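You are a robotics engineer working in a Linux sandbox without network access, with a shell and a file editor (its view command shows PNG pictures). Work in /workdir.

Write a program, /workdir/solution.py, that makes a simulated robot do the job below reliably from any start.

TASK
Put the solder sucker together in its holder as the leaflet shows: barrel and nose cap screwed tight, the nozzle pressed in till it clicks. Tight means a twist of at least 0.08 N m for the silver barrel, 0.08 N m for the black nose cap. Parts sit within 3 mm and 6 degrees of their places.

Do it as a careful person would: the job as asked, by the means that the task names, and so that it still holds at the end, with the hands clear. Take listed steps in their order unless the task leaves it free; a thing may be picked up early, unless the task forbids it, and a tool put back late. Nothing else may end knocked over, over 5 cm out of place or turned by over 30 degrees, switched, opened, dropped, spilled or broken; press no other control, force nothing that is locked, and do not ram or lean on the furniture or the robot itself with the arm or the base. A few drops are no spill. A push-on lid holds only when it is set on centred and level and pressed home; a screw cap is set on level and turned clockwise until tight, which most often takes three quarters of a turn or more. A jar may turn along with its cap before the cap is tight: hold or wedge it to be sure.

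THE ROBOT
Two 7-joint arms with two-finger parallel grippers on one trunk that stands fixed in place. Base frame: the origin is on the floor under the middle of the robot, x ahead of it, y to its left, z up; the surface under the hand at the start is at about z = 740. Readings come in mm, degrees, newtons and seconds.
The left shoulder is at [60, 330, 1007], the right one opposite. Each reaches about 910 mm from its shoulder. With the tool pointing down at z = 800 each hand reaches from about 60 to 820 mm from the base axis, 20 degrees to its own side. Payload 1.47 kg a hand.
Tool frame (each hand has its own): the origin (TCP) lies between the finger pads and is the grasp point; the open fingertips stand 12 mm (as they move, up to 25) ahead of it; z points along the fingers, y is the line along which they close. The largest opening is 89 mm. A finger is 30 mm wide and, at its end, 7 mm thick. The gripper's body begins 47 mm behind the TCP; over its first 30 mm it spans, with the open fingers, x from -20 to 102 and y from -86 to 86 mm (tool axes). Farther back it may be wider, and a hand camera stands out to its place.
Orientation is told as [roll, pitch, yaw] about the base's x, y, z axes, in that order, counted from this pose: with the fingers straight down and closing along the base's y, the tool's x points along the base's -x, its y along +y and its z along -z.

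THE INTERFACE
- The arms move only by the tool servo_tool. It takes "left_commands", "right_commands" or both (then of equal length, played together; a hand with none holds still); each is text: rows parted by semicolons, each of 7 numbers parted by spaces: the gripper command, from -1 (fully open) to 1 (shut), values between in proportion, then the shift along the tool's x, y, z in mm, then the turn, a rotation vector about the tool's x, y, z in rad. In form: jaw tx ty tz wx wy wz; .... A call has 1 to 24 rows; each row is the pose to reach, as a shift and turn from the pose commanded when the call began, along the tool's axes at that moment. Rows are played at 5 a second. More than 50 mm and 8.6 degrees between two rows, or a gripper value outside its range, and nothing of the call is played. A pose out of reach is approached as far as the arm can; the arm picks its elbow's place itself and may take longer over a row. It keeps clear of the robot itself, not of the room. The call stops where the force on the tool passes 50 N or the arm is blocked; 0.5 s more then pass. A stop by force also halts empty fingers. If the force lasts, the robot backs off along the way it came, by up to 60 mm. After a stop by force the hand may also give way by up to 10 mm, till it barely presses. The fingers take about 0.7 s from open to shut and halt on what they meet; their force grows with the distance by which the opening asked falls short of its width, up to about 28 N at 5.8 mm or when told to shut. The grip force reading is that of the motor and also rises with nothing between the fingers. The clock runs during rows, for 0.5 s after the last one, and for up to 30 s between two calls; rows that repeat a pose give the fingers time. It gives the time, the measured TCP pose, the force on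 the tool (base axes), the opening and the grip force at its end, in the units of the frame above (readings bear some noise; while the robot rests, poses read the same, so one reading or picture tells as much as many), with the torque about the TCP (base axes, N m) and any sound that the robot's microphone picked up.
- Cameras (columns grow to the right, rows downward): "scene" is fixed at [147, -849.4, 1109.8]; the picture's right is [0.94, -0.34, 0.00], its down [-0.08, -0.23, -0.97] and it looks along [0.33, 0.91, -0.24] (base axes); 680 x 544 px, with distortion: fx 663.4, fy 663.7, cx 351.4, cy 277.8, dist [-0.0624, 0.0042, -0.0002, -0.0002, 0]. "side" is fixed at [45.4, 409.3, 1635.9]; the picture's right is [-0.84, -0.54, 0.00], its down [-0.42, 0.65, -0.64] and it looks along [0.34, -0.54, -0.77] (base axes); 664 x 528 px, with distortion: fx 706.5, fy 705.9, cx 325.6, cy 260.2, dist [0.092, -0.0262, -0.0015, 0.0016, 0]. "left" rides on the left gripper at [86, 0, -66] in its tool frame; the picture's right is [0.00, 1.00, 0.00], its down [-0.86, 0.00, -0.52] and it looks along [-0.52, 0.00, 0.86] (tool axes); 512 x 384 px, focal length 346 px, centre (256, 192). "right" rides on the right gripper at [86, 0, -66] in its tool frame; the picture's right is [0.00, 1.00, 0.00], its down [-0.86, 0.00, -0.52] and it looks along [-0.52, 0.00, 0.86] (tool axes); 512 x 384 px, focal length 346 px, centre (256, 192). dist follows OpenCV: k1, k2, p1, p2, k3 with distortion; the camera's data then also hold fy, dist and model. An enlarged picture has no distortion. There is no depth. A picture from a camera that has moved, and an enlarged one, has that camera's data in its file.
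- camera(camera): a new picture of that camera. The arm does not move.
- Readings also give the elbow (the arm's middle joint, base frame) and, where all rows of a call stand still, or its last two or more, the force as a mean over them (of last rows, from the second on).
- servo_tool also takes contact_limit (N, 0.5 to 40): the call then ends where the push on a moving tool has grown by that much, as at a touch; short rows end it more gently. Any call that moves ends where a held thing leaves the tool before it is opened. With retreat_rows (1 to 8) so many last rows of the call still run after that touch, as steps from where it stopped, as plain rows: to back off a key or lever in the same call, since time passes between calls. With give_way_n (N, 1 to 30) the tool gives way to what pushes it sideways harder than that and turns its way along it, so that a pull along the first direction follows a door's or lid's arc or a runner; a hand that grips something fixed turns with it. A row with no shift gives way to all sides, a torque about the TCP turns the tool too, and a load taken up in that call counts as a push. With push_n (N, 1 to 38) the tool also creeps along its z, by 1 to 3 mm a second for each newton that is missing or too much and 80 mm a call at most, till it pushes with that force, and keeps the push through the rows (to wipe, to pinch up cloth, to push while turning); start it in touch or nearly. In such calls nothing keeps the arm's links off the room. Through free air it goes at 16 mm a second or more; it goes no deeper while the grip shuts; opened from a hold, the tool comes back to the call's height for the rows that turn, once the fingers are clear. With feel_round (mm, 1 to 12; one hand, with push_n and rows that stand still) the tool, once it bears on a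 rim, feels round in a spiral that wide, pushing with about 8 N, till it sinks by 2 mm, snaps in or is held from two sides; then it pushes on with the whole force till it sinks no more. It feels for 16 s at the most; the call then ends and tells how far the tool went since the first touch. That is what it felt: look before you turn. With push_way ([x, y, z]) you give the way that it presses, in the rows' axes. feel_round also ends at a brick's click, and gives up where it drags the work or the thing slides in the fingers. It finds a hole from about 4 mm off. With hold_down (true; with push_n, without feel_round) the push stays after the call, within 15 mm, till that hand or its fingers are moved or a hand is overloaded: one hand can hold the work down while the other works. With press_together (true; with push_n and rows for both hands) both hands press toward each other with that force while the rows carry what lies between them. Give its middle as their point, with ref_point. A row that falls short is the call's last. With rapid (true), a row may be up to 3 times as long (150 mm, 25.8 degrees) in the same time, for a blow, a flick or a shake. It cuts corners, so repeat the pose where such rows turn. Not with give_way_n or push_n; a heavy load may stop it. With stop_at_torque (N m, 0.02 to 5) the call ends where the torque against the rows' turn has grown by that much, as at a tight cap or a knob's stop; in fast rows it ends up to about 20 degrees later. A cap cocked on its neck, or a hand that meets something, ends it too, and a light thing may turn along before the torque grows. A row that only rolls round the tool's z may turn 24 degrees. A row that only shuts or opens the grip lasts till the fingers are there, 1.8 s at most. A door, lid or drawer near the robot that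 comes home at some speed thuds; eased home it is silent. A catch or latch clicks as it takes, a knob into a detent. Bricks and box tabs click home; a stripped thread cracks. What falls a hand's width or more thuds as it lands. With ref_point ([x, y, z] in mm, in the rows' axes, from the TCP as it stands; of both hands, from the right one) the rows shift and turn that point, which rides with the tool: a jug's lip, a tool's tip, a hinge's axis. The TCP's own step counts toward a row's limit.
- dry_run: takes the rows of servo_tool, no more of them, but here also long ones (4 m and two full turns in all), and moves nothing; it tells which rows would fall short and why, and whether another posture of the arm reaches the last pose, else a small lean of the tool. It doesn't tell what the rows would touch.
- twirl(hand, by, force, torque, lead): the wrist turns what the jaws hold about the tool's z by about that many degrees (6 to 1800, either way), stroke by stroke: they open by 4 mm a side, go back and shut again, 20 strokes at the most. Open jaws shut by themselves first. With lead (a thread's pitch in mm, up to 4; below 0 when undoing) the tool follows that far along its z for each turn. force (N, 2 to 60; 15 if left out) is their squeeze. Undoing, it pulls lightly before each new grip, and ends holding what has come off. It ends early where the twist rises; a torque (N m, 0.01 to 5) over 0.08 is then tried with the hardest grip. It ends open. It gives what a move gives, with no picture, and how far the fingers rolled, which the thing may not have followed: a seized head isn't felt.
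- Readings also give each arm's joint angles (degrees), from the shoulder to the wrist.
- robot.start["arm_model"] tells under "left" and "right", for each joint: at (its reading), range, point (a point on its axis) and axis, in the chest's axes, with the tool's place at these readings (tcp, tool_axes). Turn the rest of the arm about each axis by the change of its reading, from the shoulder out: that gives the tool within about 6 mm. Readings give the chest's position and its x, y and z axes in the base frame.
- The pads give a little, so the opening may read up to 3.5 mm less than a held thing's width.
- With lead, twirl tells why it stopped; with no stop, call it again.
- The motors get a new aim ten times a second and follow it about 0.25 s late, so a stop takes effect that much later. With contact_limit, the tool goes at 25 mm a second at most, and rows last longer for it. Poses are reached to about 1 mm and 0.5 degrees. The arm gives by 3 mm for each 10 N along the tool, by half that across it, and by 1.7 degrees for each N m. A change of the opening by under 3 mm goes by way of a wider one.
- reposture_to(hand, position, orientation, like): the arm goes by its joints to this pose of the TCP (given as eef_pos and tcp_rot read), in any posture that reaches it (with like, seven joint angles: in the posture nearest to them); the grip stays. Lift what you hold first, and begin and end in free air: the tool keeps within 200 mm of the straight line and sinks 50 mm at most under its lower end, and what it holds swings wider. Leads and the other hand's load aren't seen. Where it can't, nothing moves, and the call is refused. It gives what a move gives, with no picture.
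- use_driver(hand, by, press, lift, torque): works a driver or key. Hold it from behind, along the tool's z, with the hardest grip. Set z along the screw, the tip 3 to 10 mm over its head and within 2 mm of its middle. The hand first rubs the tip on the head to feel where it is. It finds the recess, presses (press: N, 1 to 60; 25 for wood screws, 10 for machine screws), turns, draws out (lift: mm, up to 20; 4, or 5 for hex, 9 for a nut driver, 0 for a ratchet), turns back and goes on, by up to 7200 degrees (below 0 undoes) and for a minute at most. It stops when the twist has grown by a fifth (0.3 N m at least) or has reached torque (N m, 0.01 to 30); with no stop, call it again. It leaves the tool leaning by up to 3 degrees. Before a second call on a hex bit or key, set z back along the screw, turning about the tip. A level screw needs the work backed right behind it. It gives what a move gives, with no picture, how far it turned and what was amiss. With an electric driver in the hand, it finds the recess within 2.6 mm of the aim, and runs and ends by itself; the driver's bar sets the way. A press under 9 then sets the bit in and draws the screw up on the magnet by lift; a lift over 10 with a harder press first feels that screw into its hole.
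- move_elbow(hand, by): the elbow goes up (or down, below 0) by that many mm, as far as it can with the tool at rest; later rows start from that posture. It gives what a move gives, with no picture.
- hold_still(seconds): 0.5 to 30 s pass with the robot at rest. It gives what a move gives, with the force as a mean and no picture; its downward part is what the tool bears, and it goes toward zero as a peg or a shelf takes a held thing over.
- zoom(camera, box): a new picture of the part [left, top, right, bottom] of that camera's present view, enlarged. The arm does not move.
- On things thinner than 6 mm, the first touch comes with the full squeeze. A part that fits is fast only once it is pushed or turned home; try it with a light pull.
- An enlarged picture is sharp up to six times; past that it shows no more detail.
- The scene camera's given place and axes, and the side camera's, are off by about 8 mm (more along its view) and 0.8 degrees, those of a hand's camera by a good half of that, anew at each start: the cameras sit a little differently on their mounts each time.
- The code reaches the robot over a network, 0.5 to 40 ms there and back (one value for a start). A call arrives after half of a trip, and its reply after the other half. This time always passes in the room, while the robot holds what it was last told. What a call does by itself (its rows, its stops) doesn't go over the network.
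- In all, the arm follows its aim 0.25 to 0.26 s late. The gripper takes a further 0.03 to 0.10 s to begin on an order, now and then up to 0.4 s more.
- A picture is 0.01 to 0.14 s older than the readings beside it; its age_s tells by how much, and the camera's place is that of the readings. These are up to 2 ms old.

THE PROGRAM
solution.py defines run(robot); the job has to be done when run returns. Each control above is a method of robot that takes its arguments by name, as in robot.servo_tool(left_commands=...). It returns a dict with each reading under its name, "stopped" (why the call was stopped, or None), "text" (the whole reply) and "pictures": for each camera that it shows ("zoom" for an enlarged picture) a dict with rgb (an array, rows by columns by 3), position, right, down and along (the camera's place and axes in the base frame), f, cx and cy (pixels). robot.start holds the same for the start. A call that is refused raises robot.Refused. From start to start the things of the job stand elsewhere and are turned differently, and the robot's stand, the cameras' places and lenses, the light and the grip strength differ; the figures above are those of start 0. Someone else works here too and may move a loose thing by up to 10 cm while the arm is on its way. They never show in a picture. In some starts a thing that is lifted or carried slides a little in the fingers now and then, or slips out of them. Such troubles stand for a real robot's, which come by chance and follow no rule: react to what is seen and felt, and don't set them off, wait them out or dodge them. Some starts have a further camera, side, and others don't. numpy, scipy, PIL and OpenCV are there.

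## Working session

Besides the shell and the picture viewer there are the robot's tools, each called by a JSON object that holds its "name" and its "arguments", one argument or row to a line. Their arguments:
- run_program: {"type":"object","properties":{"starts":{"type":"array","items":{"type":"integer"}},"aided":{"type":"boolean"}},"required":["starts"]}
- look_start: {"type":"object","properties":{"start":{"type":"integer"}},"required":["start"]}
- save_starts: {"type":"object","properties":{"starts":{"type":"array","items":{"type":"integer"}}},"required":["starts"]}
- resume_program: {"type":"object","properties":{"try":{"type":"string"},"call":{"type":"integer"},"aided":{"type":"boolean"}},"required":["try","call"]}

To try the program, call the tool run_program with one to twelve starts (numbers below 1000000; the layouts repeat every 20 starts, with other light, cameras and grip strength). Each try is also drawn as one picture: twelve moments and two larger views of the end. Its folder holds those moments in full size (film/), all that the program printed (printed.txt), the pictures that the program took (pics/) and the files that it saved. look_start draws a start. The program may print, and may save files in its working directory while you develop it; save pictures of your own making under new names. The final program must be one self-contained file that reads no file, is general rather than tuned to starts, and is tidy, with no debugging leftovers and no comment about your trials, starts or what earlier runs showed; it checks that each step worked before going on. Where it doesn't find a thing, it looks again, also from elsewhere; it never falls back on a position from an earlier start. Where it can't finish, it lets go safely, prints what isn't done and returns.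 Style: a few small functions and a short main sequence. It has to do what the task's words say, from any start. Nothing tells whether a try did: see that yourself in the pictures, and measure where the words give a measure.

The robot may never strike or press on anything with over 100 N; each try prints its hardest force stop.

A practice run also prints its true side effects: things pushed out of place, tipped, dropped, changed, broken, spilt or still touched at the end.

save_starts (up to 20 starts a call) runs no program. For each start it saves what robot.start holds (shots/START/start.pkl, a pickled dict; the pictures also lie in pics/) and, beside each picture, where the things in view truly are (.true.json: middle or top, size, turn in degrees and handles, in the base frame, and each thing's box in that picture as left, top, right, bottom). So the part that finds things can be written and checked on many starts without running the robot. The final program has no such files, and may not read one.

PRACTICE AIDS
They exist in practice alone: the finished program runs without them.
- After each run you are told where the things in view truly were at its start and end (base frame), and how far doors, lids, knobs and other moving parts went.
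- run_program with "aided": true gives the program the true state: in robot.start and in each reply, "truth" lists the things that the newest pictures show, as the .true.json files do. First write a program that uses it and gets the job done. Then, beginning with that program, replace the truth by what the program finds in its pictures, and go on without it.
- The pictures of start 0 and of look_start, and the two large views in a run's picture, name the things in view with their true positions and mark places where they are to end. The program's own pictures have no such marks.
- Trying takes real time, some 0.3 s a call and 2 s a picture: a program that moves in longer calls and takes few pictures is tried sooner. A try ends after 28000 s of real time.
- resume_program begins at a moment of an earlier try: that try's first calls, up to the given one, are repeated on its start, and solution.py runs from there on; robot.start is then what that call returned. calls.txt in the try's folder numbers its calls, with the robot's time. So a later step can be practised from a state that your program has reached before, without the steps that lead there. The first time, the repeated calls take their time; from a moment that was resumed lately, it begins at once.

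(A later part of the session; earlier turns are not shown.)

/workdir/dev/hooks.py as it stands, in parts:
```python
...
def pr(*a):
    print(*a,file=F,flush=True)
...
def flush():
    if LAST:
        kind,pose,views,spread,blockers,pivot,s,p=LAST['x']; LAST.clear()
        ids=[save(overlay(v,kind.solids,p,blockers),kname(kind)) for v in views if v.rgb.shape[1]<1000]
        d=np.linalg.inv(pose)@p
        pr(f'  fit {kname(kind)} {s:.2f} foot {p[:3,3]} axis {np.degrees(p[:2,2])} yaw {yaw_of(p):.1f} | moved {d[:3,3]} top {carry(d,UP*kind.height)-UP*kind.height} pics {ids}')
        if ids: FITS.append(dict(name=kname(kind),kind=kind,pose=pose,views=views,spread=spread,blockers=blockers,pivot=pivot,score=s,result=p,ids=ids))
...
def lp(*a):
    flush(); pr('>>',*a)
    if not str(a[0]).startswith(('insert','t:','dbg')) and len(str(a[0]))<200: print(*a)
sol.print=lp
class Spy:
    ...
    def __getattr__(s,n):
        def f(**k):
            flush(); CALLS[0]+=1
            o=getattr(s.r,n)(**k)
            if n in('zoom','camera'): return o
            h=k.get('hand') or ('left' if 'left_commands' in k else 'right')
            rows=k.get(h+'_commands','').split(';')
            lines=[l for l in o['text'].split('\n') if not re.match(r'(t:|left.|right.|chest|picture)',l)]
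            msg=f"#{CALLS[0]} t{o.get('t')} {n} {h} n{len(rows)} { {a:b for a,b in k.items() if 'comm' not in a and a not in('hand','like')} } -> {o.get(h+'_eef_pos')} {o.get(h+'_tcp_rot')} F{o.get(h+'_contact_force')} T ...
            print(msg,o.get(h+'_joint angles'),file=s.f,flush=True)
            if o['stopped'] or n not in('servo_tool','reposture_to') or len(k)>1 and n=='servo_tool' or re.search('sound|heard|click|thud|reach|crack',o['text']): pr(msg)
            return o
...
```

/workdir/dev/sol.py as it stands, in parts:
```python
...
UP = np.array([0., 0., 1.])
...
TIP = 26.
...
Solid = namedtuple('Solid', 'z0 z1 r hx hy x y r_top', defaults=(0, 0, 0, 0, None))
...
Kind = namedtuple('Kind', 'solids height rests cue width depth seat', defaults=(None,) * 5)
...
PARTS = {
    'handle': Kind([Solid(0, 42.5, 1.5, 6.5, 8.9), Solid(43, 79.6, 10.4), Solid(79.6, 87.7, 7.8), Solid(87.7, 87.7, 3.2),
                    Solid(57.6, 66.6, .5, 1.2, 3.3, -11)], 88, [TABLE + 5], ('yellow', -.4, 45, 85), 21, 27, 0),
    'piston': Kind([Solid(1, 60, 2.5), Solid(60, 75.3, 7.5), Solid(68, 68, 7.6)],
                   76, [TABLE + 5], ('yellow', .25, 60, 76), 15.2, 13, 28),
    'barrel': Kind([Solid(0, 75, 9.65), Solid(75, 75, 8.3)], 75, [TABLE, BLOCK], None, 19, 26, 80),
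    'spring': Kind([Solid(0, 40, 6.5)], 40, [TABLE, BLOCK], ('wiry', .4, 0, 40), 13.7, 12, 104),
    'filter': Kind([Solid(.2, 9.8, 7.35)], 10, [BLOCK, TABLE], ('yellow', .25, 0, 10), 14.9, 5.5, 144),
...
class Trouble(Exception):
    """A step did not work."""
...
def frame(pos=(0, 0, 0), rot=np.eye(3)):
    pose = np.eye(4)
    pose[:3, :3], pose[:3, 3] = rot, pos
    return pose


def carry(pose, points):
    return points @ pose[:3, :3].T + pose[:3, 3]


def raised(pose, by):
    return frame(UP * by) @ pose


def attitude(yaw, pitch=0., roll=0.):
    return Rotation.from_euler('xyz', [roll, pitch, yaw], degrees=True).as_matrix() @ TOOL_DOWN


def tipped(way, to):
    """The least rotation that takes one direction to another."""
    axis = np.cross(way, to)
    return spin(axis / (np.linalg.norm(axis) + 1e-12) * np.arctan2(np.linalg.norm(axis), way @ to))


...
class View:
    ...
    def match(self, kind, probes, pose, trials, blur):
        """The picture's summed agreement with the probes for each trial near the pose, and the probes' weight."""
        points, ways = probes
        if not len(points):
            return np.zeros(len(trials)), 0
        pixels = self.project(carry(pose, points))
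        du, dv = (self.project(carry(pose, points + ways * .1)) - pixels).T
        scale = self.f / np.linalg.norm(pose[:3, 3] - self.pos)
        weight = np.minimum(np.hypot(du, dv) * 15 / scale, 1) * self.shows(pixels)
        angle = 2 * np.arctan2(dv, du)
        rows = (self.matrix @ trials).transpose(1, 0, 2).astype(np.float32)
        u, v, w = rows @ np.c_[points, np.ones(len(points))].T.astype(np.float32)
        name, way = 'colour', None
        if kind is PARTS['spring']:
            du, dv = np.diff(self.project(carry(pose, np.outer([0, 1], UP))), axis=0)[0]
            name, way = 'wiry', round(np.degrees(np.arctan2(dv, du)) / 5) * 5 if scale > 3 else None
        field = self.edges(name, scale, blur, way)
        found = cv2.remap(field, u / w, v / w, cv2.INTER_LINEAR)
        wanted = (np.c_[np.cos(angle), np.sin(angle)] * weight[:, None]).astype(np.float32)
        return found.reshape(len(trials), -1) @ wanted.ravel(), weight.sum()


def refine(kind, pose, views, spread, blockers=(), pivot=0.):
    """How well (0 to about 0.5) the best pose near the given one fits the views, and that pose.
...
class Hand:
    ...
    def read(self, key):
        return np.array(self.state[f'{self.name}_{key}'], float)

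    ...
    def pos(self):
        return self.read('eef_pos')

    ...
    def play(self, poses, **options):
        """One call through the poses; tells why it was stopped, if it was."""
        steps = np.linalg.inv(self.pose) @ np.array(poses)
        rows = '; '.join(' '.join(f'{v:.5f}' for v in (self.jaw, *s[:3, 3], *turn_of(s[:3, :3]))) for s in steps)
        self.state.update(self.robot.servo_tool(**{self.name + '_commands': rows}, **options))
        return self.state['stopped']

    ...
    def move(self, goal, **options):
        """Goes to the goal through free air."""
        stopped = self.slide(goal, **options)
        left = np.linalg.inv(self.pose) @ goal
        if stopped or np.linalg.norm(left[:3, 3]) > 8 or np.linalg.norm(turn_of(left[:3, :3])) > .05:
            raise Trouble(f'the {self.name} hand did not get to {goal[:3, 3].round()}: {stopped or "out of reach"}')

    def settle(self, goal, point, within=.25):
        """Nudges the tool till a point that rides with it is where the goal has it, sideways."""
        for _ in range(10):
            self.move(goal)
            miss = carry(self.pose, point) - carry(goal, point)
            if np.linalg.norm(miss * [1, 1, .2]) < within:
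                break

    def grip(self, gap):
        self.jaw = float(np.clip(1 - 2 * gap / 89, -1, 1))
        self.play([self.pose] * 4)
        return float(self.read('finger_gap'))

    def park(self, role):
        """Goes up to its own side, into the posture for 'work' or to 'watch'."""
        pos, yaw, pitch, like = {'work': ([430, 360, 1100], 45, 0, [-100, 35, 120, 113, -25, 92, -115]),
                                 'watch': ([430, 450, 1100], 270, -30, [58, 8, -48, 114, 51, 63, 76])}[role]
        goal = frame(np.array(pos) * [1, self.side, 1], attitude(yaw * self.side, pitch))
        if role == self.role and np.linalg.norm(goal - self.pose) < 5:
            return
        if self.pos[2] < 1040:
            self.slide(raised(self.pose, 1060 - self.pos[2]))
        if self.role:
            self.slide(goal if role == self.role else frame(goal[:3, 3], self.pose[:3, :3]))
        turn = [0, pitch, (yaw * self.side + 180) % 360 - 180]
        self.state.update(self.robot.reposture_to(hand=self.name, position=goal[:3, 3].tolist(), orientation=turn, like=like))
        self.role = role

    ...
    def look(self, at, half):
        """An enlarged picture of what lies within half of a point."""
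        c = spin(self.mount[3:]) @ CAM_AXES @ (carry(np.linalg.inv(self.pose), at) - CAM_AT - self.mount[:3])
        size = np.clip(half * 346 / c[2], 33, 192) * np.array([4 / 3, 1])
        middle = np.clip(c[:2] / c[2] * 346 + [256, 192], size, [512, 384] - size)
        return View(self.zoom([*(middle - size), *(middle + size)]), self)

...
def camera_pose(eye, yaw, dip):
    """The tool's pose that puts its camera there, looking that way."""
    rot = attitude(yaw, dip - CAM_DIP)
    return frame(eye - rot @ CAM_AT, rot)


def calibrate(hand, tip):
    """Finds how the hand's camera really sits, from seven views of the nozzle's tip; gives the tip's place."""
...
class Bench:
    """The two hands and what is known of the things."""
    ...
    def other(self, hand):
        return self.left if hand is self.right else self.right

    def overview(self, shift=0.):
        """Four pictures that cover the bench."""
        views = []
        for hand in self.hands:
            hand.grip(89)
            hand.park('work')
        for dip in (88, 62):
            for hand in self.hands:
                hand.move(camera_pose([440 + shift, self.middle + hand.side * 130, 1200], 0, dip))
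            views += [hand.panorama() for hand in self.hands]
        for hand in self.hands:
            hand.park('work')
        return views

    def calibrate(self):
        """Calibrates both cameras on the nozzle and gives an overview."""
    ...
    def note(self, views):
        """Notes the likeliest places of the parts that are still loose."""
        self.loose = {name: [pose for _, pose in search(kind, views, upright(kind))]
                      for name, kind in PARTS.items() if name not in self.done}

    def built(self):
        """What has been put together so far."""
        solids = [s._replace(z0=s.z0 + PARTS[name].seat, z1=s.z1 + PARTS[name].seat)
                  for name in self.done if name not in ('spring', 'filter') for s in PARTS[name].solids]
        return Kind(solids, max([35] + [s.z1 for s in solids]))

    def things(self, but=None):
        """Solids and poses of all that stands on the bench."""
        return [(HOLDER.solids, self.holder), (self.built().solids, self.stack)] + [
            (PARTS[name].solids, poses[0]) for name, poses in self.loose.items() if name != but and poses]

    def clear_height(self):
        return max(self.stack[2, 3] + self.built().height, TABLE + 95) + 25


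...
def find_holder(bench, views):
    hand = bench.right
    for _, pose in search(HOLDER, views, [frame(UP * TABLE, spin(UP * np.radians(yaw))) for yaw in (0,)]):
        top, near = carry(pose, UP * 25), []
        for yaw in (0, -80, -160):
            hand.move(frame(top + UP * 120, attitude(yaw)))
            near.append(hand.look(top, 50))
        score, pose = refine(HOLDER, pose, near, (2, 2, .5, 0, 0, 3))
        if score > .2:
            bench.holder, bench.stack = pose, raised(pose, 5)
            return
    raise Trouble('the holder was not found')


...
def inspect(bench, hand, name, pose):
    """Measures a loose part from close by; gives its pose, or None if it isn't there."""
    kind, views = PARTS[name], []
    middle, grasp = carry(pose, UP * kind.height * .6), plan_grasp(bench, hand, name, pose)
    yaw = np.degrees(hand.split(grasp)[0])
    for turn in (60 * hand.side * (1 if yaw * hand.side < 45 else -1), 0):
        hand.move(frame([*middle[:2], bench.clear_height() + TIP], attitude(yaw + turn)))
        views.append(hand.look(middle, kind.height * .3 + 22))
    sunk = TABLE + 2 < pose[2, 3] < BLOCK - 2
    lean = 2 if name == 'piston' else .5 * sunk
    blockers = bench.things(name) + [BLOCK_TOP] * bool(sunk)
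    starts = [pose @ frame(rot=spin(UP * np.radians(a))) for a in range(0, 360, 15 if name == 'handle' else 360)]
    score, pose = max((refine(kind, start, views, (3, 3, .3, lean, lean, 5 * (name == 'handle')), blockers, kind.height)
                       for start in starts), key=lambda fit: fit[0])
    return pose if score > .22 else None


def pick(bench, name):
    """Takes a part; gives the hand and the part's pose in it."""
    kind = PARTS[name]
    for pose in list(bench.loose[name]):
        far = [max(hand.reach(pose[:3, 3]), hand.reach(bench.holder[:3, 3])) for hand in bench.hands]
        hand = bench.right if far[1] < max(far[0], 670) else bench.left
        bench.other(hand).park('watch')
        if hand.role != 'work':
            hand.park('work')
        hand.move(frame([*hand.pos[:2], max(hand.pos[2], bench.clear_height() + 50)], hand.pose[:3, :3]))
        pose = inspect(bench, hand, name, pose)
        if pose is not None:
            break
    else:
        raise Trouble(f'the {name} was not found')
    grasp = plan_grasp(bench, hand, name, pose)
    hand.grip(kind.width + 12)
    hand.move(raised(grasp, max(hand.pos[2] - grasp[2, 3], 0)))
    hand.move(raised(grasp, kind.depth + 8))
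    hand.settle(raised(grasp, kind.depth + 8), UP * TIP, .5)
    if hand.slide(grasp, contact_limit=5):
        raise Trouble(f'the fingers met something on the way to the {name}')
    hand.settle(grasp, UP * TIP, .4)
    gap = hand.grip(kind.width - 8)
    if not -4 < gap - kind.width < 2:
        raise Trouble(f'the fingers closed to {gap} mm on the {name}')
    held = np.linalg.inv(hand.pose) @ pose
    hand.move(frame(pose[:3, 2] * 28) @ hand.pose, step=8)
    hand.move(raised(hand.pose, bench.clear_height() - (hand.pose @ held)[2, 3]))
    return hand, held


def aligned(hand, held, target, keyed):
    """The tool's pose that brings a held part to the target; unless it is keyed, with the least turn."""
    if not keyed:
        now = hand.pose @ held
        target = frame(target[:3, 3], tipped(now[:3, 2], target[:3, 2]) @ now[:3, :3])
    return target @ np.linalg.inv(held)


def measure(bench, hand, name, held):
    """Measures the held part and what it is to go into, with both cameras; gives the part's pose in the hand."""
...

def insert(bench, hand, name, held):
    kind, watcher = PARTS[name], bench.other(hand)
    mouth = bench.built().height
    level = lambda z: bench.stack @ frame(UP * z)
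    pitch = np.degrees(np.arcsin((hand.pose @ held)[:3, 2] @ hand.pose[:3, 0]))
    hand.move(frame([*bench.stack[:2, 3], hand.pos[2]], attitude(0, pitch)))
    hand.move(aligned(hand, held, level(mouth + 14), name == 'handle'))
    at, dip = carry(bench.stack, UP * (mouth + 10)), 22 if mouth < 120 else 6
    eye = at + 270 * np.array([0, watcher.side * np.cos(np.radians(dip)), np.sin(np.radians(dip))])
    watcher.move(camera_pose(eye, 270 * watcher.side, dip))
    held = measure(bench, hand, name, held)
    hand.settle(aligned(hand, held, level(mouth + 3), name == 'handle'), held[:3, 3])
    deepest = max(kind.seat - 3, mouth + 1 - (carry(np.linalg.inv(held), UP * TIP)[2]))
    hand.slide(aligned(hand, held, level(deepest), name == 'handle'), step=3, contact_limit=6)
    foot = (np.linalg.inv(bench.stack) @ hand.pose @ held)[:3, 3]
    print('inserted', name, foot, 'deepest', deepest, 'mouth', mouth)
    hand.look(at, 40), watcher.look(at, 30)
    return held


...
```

View /workdir/dev/v.jpg

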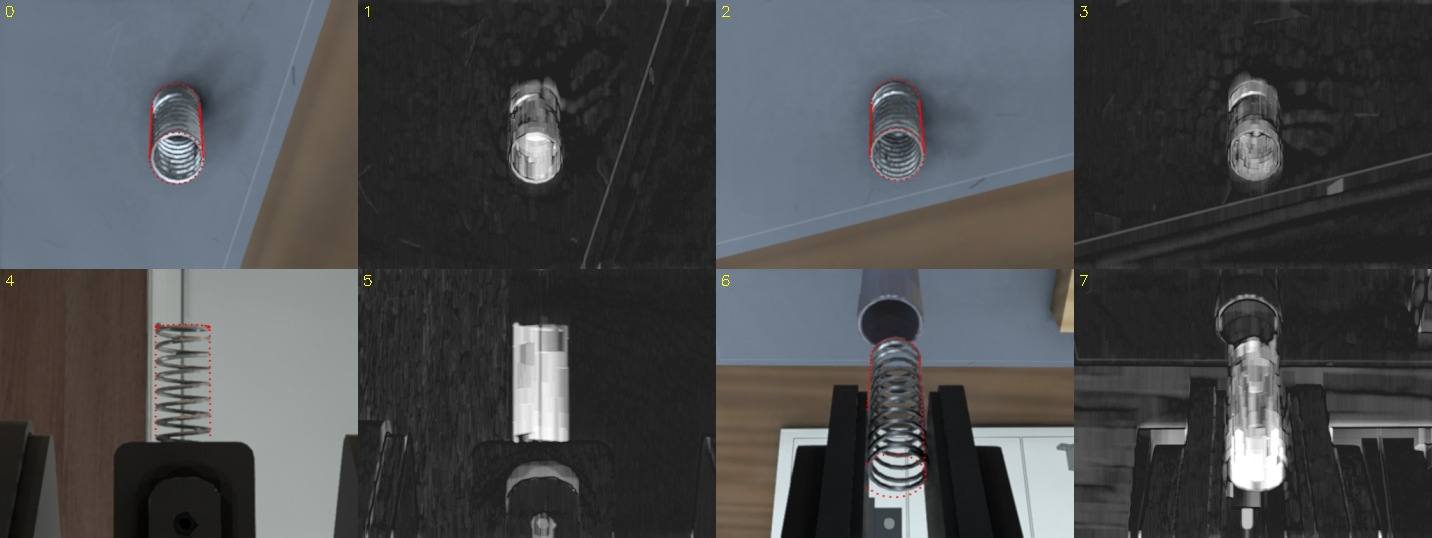

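```bash
cd /workdir/dev && python - <<'E'
s=open('sol.py').read()
s=s.replace("if scale > 3 else None","if np.hypot(du, dv) > max(.65 * scale, 3) else None")
s=s.replace("Kind([Solid(0, 40, 6.5)]","Kind([Solid(.5, 39.3, 6.5)]")
s=s.replace("bench.holder, bench.stack = pose, raised(pose, 5)","bench.holder, bench.stack = pose, raised(pose, 7.7)").replace("max([35] + [s.z1","max([32.3] + [s.z1")
a=s.index("    def settle(self"); b=s.index("    def grip(self")
s=s[:a]+'''    def nudge(self, shift):
        """A small step; gives the force on the tool after it."""
        stopped = self.play([frame(shift) @ self.pose] * 3)
        if stopped:
            raise Trouble(stopped)
        return self.read('mean force')

    def settle(self, goal, within=.6):
        """Brings the fingertips to where the goal has them."""
        for _ in range(4):
            miss = carry(goal, UP * TIP) - carry(self.pose, UP * TIP)
            if np.linalg.norm(miss) > within:
                self.nudge(miss * .8)

'''+s[b:]
s=s.replace("""        if role == self.role and np.linalg.norm(goal - self.pose) < 5:
            return
""","""        if role == self.role and np.linalg.norm(goal - self.pose) < 5:
            return
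""")
s=s.replace("""        turn = [0, pitch, (yaw""","""        if self.jaw > -1:
            self.grip(89)
        turn = [0, pitch, (yaw""")
s=s.replace("""            hand.grip(89)
            hand.park('work')
        for dip""","""            hand.park('work')
        for dip""")
s=s.replace("""        if hand.role != 'work':
            hand.park('work')
        hand.move(frame([*hand.pos[:2], max(hand.pos[2], bench.clear_height() + 50)], hand.pose[:3, :3]))
""","""        hand.park('work')
""")
s=s.replace("""        hand.move(frame([*middle[:2], bench.clear_height() + TIP], attitude(yaw + turn)))
""","""        goal = frame([*middle[:2], bench.clear_height() + TIP], attitude(yaw + turn))
        hand.move(goal)
""")
s=s.replace("    hand.settle(raised(grasp, kind.depth + 8), UP * TIP, .5)\n","    hand.settle(raised(grasp, kind.depth + 8), 1.5)\n").replace("hand.settle(grasp, UP * TIP, .4)","hand.settle(grasp)")
s=s.replace("    gap = hand.grip(kind.width - 8)\n","    hand.grip(kind.width - 3)\n    gap = hand.grip(0)\n")
s=s[:s.index("def insert(")]+'''def lower(hand, held, axis, mouth, deepest):
    """Feels the held part down an axis, through a mouth at that height; tells whether it went in."""
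    aims = [np.zeros(2)] * 3 + [r * np.array([np.cos(a), np.sin(a)]) for r in (.6, 1.2) for a in np.arange(5) * 2.5 + r]
    force = np.zeros(3)
    for step in range(150):
        *aside, height = (np.linalg.inv(axis) @ hand.pose @ held)[:3, 3]
        miss, inside = aims[0] - aside, height < mouth - 2.2
        print('dbg', np.round(aside, 1), round(height - mouth, 1), force.round(1))
        if inside and (height < deepest + .6 or force[2] > 6):
            return True
        if force[2] > 6:
            aims, down = aims[1:], -force[2] / 3 - 1.5
            if not aims:
                break
        elif inside or height > mouth + 3:
            down = min(np.clip(abs(height - mouth) / 2, 2, 4), height - deepest + .3)
        else:
            down = 0 if height > mouth + .5 and np.linalg.norm(miss) > .5 and step % 4 else 1.5
        force = hand.nudge(axis[:3, :3] @ np.r_[.7 * miss + .1 * force[:2], -down]) @ axis[:3, :3]
    return False


def insert(bench, hand, name, held):
    """Carries the part to the holder and sets it in."""
    kind, watcher, keyed = PARTS[name], bench.other(hand), name == 'handle'
    mouth = bench.built().height
    pitch = np.degrees(np.arcsin((hand.pose @ held)[:3, 2] @ hand.pose[:3, 0]))
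    hand.move(frame([*bench.stack[:2, 3], hand.pos[2]], attitude(0, pitch)))
    for _ in range(3):
        hand.move(aligned(hand, held, bench.stack @ frame(UP * (mouth + 14)), keyed))
        dip = 22 if mouth < 120 else 6
        way = np.array([0, watcher.side * np.cos(np.radians(dip)), np.sin(np.radians(dip))])
        watcher.move(camera_pose(carry(bench.stack, UP * (mouth + 10)) + 270 * way, 270 * watcher.side, dip))
        held = measure(bench, hand, name, held)
        hand.move(aligned(hand, held, bench.stack @ frame(UP * (mouth + 8)), keyed))
        fingertips = carry(np.linalg.inv(held), UP * TIP)[2]
        deepest = kind.seat - 1 if name in SCREWED else max(kind.seat - 1, mouth + 1 - fingertips)
        if lower(hand, held, bench.stack, mouth, deepest):
            return held
        hand.move(raised(hand.pose, 10))
    raise Trouble(f'the {name} does not go in')


def screw(bench, hand, name):
    """Takes a new hold on the sucker's axis and turns the part till it is tight."""
    kind = PARTS[name]
    hand.grip(kind.width + 10)
    bench.other(hand).park('watch')
    rot = tipped(UP, bench.stack[:3, 2]) @ attitude(0)
    hold = frame(carry(bench.stack, UP * (kind.seat + THREAD + kind.height - kind.depth + TIP)), rot)
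    hand.move(hold)
    hand.settle(hold, .4)
    for _ in range(3):
        hand.state.update(hand.robot.twirl(hand=hand.name, by=1260, force=20, torque=TORQUE, lead=1))
        if 'rose to the torque' in hand.state['text']:
            return
    raise Trouble(f'the {name} does not get tight')


def press(bench, hand):
    """Pushes the held nozzle down till it clicks."""
    for _ in range(20):
        force = hand.nudge(-bench.stack[:3, 2] * 1.2)
        print('dbg press', hand.pos, force)
        if 'click' in hand.state['text']:
            hand.nudge(bench.stack[:3, 2] * max(force[2], 0) / 3.3)
            return
        if force[2] > 38:
            break
    hand.nudge(bench.stack[:3, 2] * max(force[2], 0) / 3.3)
    raise Trouble('the nozzle does not click')


def seated(bench, hand, name):
    """Looks whether the part sits in its place."""
    kind, watcher = PARTS[name], bench.other(hand)
    place = bench.stack @ frame(UP * kind.seat)
    top = carry(place, UP * kind.height)
    hand.move(raised(hand.pose, 45))
    watcher.move(camera_pose(top + 270 * np.array([0, watcher.side * .9, .44]), 270 * watcher.side, 26))
    views = [h.look(top - UP * 15, 35) for h in bench.hands]
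    score, pose = refine(kind, place, views, (.7, .7, 1.5, 1, 1, 2), [hand.body] + bench.things(name), kind.height)
    return True


SCREWED, THREAD, TORQUE = ('barrel', 'cap'), 3., .15


def run(robot):
    bench = Bench(robot)
    views = bench.calibrate()
    find_holder(bench, views)
    bench.note(views)
    for name, kind in PARTS.items():
        hand, held = pick(bench, name)
        held = insert(bench, hand, name, held)
        if name in SCREWED:
            screw(bench, hand, name)
        if name == 'nozzle':
            press(bench, hand)
        hand.grip(kind.width + 12)
        seated(bench, hand, name)
        bench.done.append(name)
        del bench.loose[name]
    for hand in bench.hands:
        hand.park(hand.role)
'''
open('sol.py','w').write(s)
h=open('hooks.py').read()
h=h.replace("""    flush(); pr('>>',*a)
""","""    flush()
    if a[0]=='dbg': print(*a[1:],end='; ',file=F); return
    pr('>>',*a)
""").replace("if o['stopped'] or n not in('servo_tool','reposture_to') or len(k)>1 and n=='servo_tool' or","if o['stopped'] or n not in('servo_tool','reposture_to') or")
open('hooks.py','w').write(h)
E
python -c "import hooks"
```

```text
(no output)
```

{"name": "run_program", "arguments": {
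  "starts": [0,5,8,11]
}}

```text
start 0: the program ran to its end; ended at 414 s after 332 calls; force stops 0; side effects: pu grip is still touched; picture: runs/014_start0/film.png
truly, at the start (base frame, mm): blue sucker handle middle [377.0, 0.0, 789.0], turned -115.0 degrees; brass piston middle [416.0, 81.0, 783.0], turned -115.0 degrees; steel spring middle [564.0, 129.0, 760.0], turned -52.0 degrees; yellow filter middle [329.0, 5.0, 771.0], turned 112.0 degrees; silver barrel middle [546.0, 8.0, 777.0], turned -5.0 degrees; black nose cap middle [307.0, 70.0, 774.0], turned -177.0 degrees; white nozzle middle [274.0, 46.0, 774.0], turned -115.0 degrees; sucker parts block middle [347.0, 65.0, 753.0], turned -115.0 degrees; silver heat sink middle [445.0, -390.0, 750.0], turned -95.0 degrees; yellow taped transformer middle [325.0, -390.0, 754.0], turned -84.0 degrees; leaflet middle [759.0, -107.0, 873.0], turned -85.0 degrees; brown flat box left side middle [401.0, -476.0, 741.0], turned to 0.0 degrees (shut 90.0, open 0.0); brown flat box left back ear middle [493.0, -476.0, 741.0], turned to 0.0 degrees (shut 90.0, open 0.0); brown flat box left front ear middle [307.0, -476.0, 741.0], turned to -0.0 degrees (shut 90.0, open 0.0); brown flat box left lid wing middle [583.0, -486.0, 741.0], turned to 0.0 degrees (shut 90.0, open 0.0)
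truly, at the end (base frame, mm): blue sucker handle middle [440.0, -100.0, 831.0], turned 65.0 degrees; brass piston middle [414.0, 83.0, 783.0], turned -114.0 degrees; steel spring middle [564.0, 129.0, 760.0], turned -52.0 degrees; yellow filter middle [330.0, 9.0, 771.0], turned 112.0 degrees; silver barrel middle [546.0, 8.0, 777.0], turned -5.0 degrees; black nose cap middle [309.0, 71.0, 774.0], turned -175.0 degrees; white nozzle middle [275.0, 45.0, 774.0], turned -115.0 degrees; sucker parts block middle [347.0, 64.0, 753.0], turned -114.0 degrees; silver heat sink middle [445.0, -390.0, 750.0], turned -95.0 degrees; leaflet middle [759.0, -107.0, 873.0], turned -85.0 degrees; yellow taped transformer middle [325.0, -390.0, 754.0], turned -84.0 degrees; brown flat box left side middle [401.0, -476.0, 741.0], turned to 0.0 degrees (shut 90.0, open 0.0); brown flat box left back ear middle [493.0, -476.0, 741.0], turned to 0.0 degrees (shut 90.0, open 0.0); brown flat box left front ear middle [307.0, -476.0, 741.0], turned to -0.0 degrees (shut 90.0, open 0.0); brown flat box left lid wing middle [583.0, -486.0, 741.0], turned to 0.0 degrees (shut 90.0, open 0.0)
truly, parts that move: brown flat box left side turns from 90 (shut) to 0 (open) degrees: 0 at the start, 0 to 0 on the way, 0 at the end; brown flat box left back ear turns from 90 (shut) to 0 (open) degrees: 0 at the start, 0 to 0 on the way, 0 at the end; brown flat box left front ear turns from 90 (shut) to 0 (open) degrees: -0 at the start, -0 to -0 on the way, -0 at the end; brown flat box left lid wing turns from 90 (shut) to 0 (open) degrees: 0 at the start, 0 to 0 on the way, 0 at the end; brown flat box back wall turns from 90 (shut) to 0 (open) degrees: -0 at the start, -0 to -0 on the way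, -0 at the end; brown flat box front wall turns from 90 (shut) to 0 (open) degrees: -0 at the start, -0 to -0 on the way, -0 at the end
EXC Trouble('the handle does not go in')

start 5: the program ran to its end; ended at 765 s after 447 calls; force stops 0; side effects: pu nozzle is still touched; picture: runs/014_start5/film.png
truly, at the start (base frame, mm): blue sucker handle middle [513.0, 30.0, 789.0], turned -106.0 degrees; brass piston middle [539.0, 116.0, 783.0], turned -106.0 degrees; steel spring middle [561.0, -64.0, 760.0], turned -165.0 degrees; yellow filter middle [422.0, 163.0, 771.0], turned 164.0 degrees; silver barrel middle [680.0, 63.0, 777.0], turned -53.0 degrees; black nose cap middle [538.0, 70.0, 774.0], turned -18.0 degrees; white nozzle middle [404.0, 59.0, 774.0], turned -106.0 degrees; sucker parts block middle [473.0, 89.0, 753.0], turned -106.0 degrees; yellow taped transformer middle [425.0, -390.0, 754.0], turned -84.0 degrees
truly, at the end (base frame, mm): blue sucker handle middle [534.0, -99.0, 792.0], turned -90.0 degrees; brass piston middle [536.0, -99.0, 814.0], turned -105.0 degrees; steel spring middle [538.0, -99.0, 872.0], turned -59.0 degrees; yellow filter middle [539.0, -99.0, 897.0], turned 164.0 degrees; silver barrel middle [538.0, -99.0, 865.0], turned -52.0 degrees; black nose cap middle [539.0, -99.0, 903.0], turned -18.0 degrees; white nozzle middle [540.0, -100.0, 919.0], turned -105.0 degrees; sucker parts block middle [473.0, 89.0, 753.0], turned -106.0 degrees; leaflet middle [827.0, -122.0, 873.0], turned -84.0 degrees; silver heat sink middle [545.0, -390.0, 750.0], turned -95.0 degrees; yellow taped transformer middle [425.0, -390.0, 754.0], turned -84.0 degrees; brown flat box left side middle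 [501.0, -476.0, 741.0], turned to 0.0 degrees (shut 90.0, open 0.0); brown flat box left back ear middle [593.0, -476.0, 741.0], turned to 0.0 degrees (shut 90.0, open 0.0); brown flat box left front ear middle [407.0, -476.0, 741.0], turned to -0.0 degrees (shut 90.0, open 0.0)
truly, parts that move: brown flat box left front ear turns from 90 (shut) to 0 (open) degrees: -0 at the start, -0 to -0 on the way, -0 at the end; brown flat box left side turns from 90 (shut) to 0 (open) degrees: 0 at the start, 0 to 0 on the way, 0 at the end; brown flat box left back ear turns from 90 (shut) to 0 (open) degrees: 0 at the start, 0 to 0 on the way, 0 at the end; brown flat box front wall turns from 90 (shut) to 0 (open) degrees: -0 at the start, -0 to -0 on the way, -0 at the end; brown flat box wall top turns from 90 (shut) to 0 (open) degrees: -0 at the start, -0 to -0 on the way, -0 at the end; brown flat box inner wall turns from 90 (shut) to 0 (open) degrees: 0 at the start, 0 to 0 on the way, 0 at the end; brown flat box left lid wing turns from 90 (shut) to 0 (open) degrees: 0 at the start, 0 to 0 on the way, 0 at the end
EXC Trouble('the nozzle does not click')

start 8: the program ran to its end; ended at 767 s after 446 calls; force stops 0; side effects: pu nose is still touched; pu nozzle is still touched; picture: runs/014_start8/film.png
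truly, at the start (base frame, mm): blue sucker handle middle [570.0, 128.0, 789.0], turned -88.0 degrees; brass piston middle [567.0, 218.0, 783.0], turned -88.0 degrees; steel spring middle [380.0, -40.0, 760.0], turned 174.0 degrees; yellow filter middle [475.0, 221.0, 771.0], turned -24.0 degrees; silver barrel middle [529.0, 58.0, 777.0], turned -4.0 degrees; black nose cap middle [578.0, 171.0, 774.0], turned 96.0 degrees; white nozzle middle [458.0, 121.0, 774.0], turned -88.0 degrees; sucker parts block middle [514.0, 171.0, 753.0], turned -88.0 degrees; silver heat sink middle [445.0, -290.0, 750.0], turned -95.0 degrees; yellow taped transformer middle [325.0, -290.0, 754.0], turned -84.0 degrees; leaflet middle [747.0, -14.0, 873.0], turned -87.0 degrees; brown flat box left back ear middle [492.0, -376.0, 741.0], turned to 0.0 degrees (shut 90.0, open 0.0); brown flat box left side middle [401.0, -376.0, 741.0], turned to 0.0 degrees (shut 90.0, open 0.0); brown flat box left front ear middle [307.0, -376.0, 741.0], turned to -0.0 degrees (shut 90.0, open 0.0); brown flat box left lid wing middle [582.0, -386.0, 741.0], turned to 0.0 degrees (shut 90.0, open 0.0)
truly, at the end (base frame, mm): blue sucker handle middle [434.0, 1.0, 792.0], turned -91.0 degrees; brass piston middle [435.0, 0.0, 814.0], turned -87.0 degrees; steel spring middle [436.0, 1.0, 872.0], turned 159.0 degrees; yellow filter middle [436.0, 2.0, 897.0], turned -25.0 degrees; silver barrel middle [436.0, 1.0, 865.0], turned -6.0 degrees; black nose cap middle [437.0, 2.0, 903.0], turned 97.0 degrees; white nozzle middle [437.0, 2.0, 919.0], turned -77.0 degrees; sucker parts block middle [514.0, 171.0, 753.0], turned -88.0 degrees; leaflet middle [747.0, -14.0, 873.0], turned -87.0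 degrees; silver heat sink middle [445.0, -290.0, 750.0], turned -95.0 degrees; yellow taped transformer middle [325.0, -290.0, 754.0], turned -84.0 degrees; brown flat box left side middle [401.0, -376.0, 741.0], turned to 0.0 degrees (shut 90.0, open 0.0); brown flat box left back ear middle [492.0, -376.0, 741.0], turned to 0.0 degrees (shut 90.0, open 0.0); brown flat box left front ear middle [307.0, -376.0, 741.0], turned to -0.0 degrees (shut 90.0, open 0.0)
truly, parts that move: brown flat box left back ear turns from 90 (shut) to 0 (open) degrees: 0 at the start, 0 to 0 on the way, 0 at the end; brown flat box left side turns from 90 (shut) to 0 (open) degrees: 0 at the start, 0 to 0 on the way, 0 at the end; brown flat box left front ear turns from 90 (shut) to 0 (open) degrees: -0 at the start, -0 to -0 on the way, -0 at the end; brown flat box left lid wing turns from 90 (shut) to 0 (open) degrees: 0 at the start, 0 to 0 on the way, 0 at the end; brown flat box back wall turns from 90 (shut) to 0 (open) degrees: -0 at the start, -0 to -0 on the way, -0 at the end; brown flat box front wall turns from 90 (shut) to 0 (open) degrees: -0 at the start, -0 to -0 on the way, -0 at the end; brown flat box lid turns from 90 (shut) to 0 (open) degrees: -0 at the start, -0 to -0 on the way, -0 at the end; brown flat box wall top turns from 90 (shut) to 0 (open) degrees: -0 at the start, -0 to -0 on the way, -0 at the end
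EXC Trouble('the nozzle does not click')

start 11: the program ran to its end; ended at 147 s after 97 calls; force stops 0; side effects: pu grip is still touched; picture: runs/014_start11/film.png
truly, at the start (base frame, mm): blue sucker handle middle [402.0, -84.0, 789.0], turned -59.0 degrees; brass piston middle [356.0, -6.0, 783.0], turned -59.0 degrees; steel spring middle [489.0, 21.0, 760.0], turned 136.0 degrees; yellow filter middle [268.0, -46.0, 771.0], turned 131.0 degrees; silver barrel middle [546.0, -229.0, 777.0], turned 93.0 degrees; black nose cap middle [289.0, -86.0, 774.0], turned -123.0 degrees; white nozzle middle [307.0, -144.0, 774.0], turned -59.0 degrees; silver heat sink middle [445.0, -490.0, 750.0], turned -95.0 degrees; brown flat box left back ear middle [493.0, -576.0, 741.0], turned to 0.0 degrees (shut 90.0, open 0.0); yellow taped transformer middle [325.0, -490.0, 754.0], turned -84.0 degrees; brown flat box left side middle [402.0, -576.0, 741.0], turned to 0.0 degrees (shut 90.0, open 0.0); brown flat box left lid wing middle [583.0, -586.0, 741.0], turned to 0.0 degrees (shut 90.0, open 0.0); sucker parts block middle [331.0, -73.0, 753.0], turned -59.0 degrees; leaflet middle [712.0, -239.0, 873.0], turned -90.0 degrees; brown flat box left front ear middle [307.0, -576.0, 741.0], turned to -0.0 degrees (shut 90.0, open 0.0); brown flat box back wall middle [493.0, -690.0, 741.0], turned to -0.0 degrees (shut 90.0, open 0.0)
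truly, at the end (base frame, mm): blue sucker handle middle [403.0, -83.0, 789.0], turned -59.0 degrees; brass piston middle [356.0, -6.0, 783.0], turned -59.0 degrees; steel spring middle [489.0, 21.0, 760.0], turned 136.0 degrees; yellow filter middle [268.0, -46.0, 771.0], turned 131.0 degrees; silver barrel middle [546.0, -229.0, 777.0], turned 93.0 degrees; black nose cap middle [289.0, -86.0, 774.0], turned -123.0 degrees; white nozzle middle [307.0, -144.0, 774.0], turned -59.0 degrees; sucker parts block middle [331.0, -73.0, 753.0], turned -59.0 degrees; leaflet middle [712.0, -239.0, 873.0], turned -90.0 degrees; silver heat sink middle [445.0, -490.0, 750.0], turned -95.0 degrees; yellow taped transformer middle [325.0, -490.0, 754.0], turned -84.0 degrees
truly, parts that move: brown flat box left back ear turns from 90 (shut) to 0 (open) degrees: 0 at the start, 0 to 0 on the way, 0 at the end; brown flat box left side turns from 90 (shut) to 0 (open) degrees: 0 at the start, 0 to 0 on the way, 0 at the end; brown flat box left lid wing turns from 90 (shut) to 0 (open) degrees: 0 at the start, 0 to 0 on the way, 0 at the end; brown flat box left front ear turns from 90 (shut) to 0 (open) degrees: -0 at the start, -0 to -0 on the way, -0 at the end; brown flat box back wall turns from 90 (shut) to 0 (open) degrees: -0 at the start, -0 to -0 on the way, -0 at the end
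EXC Trouble('the fingers closed to 24.1 mm on the handle')
```

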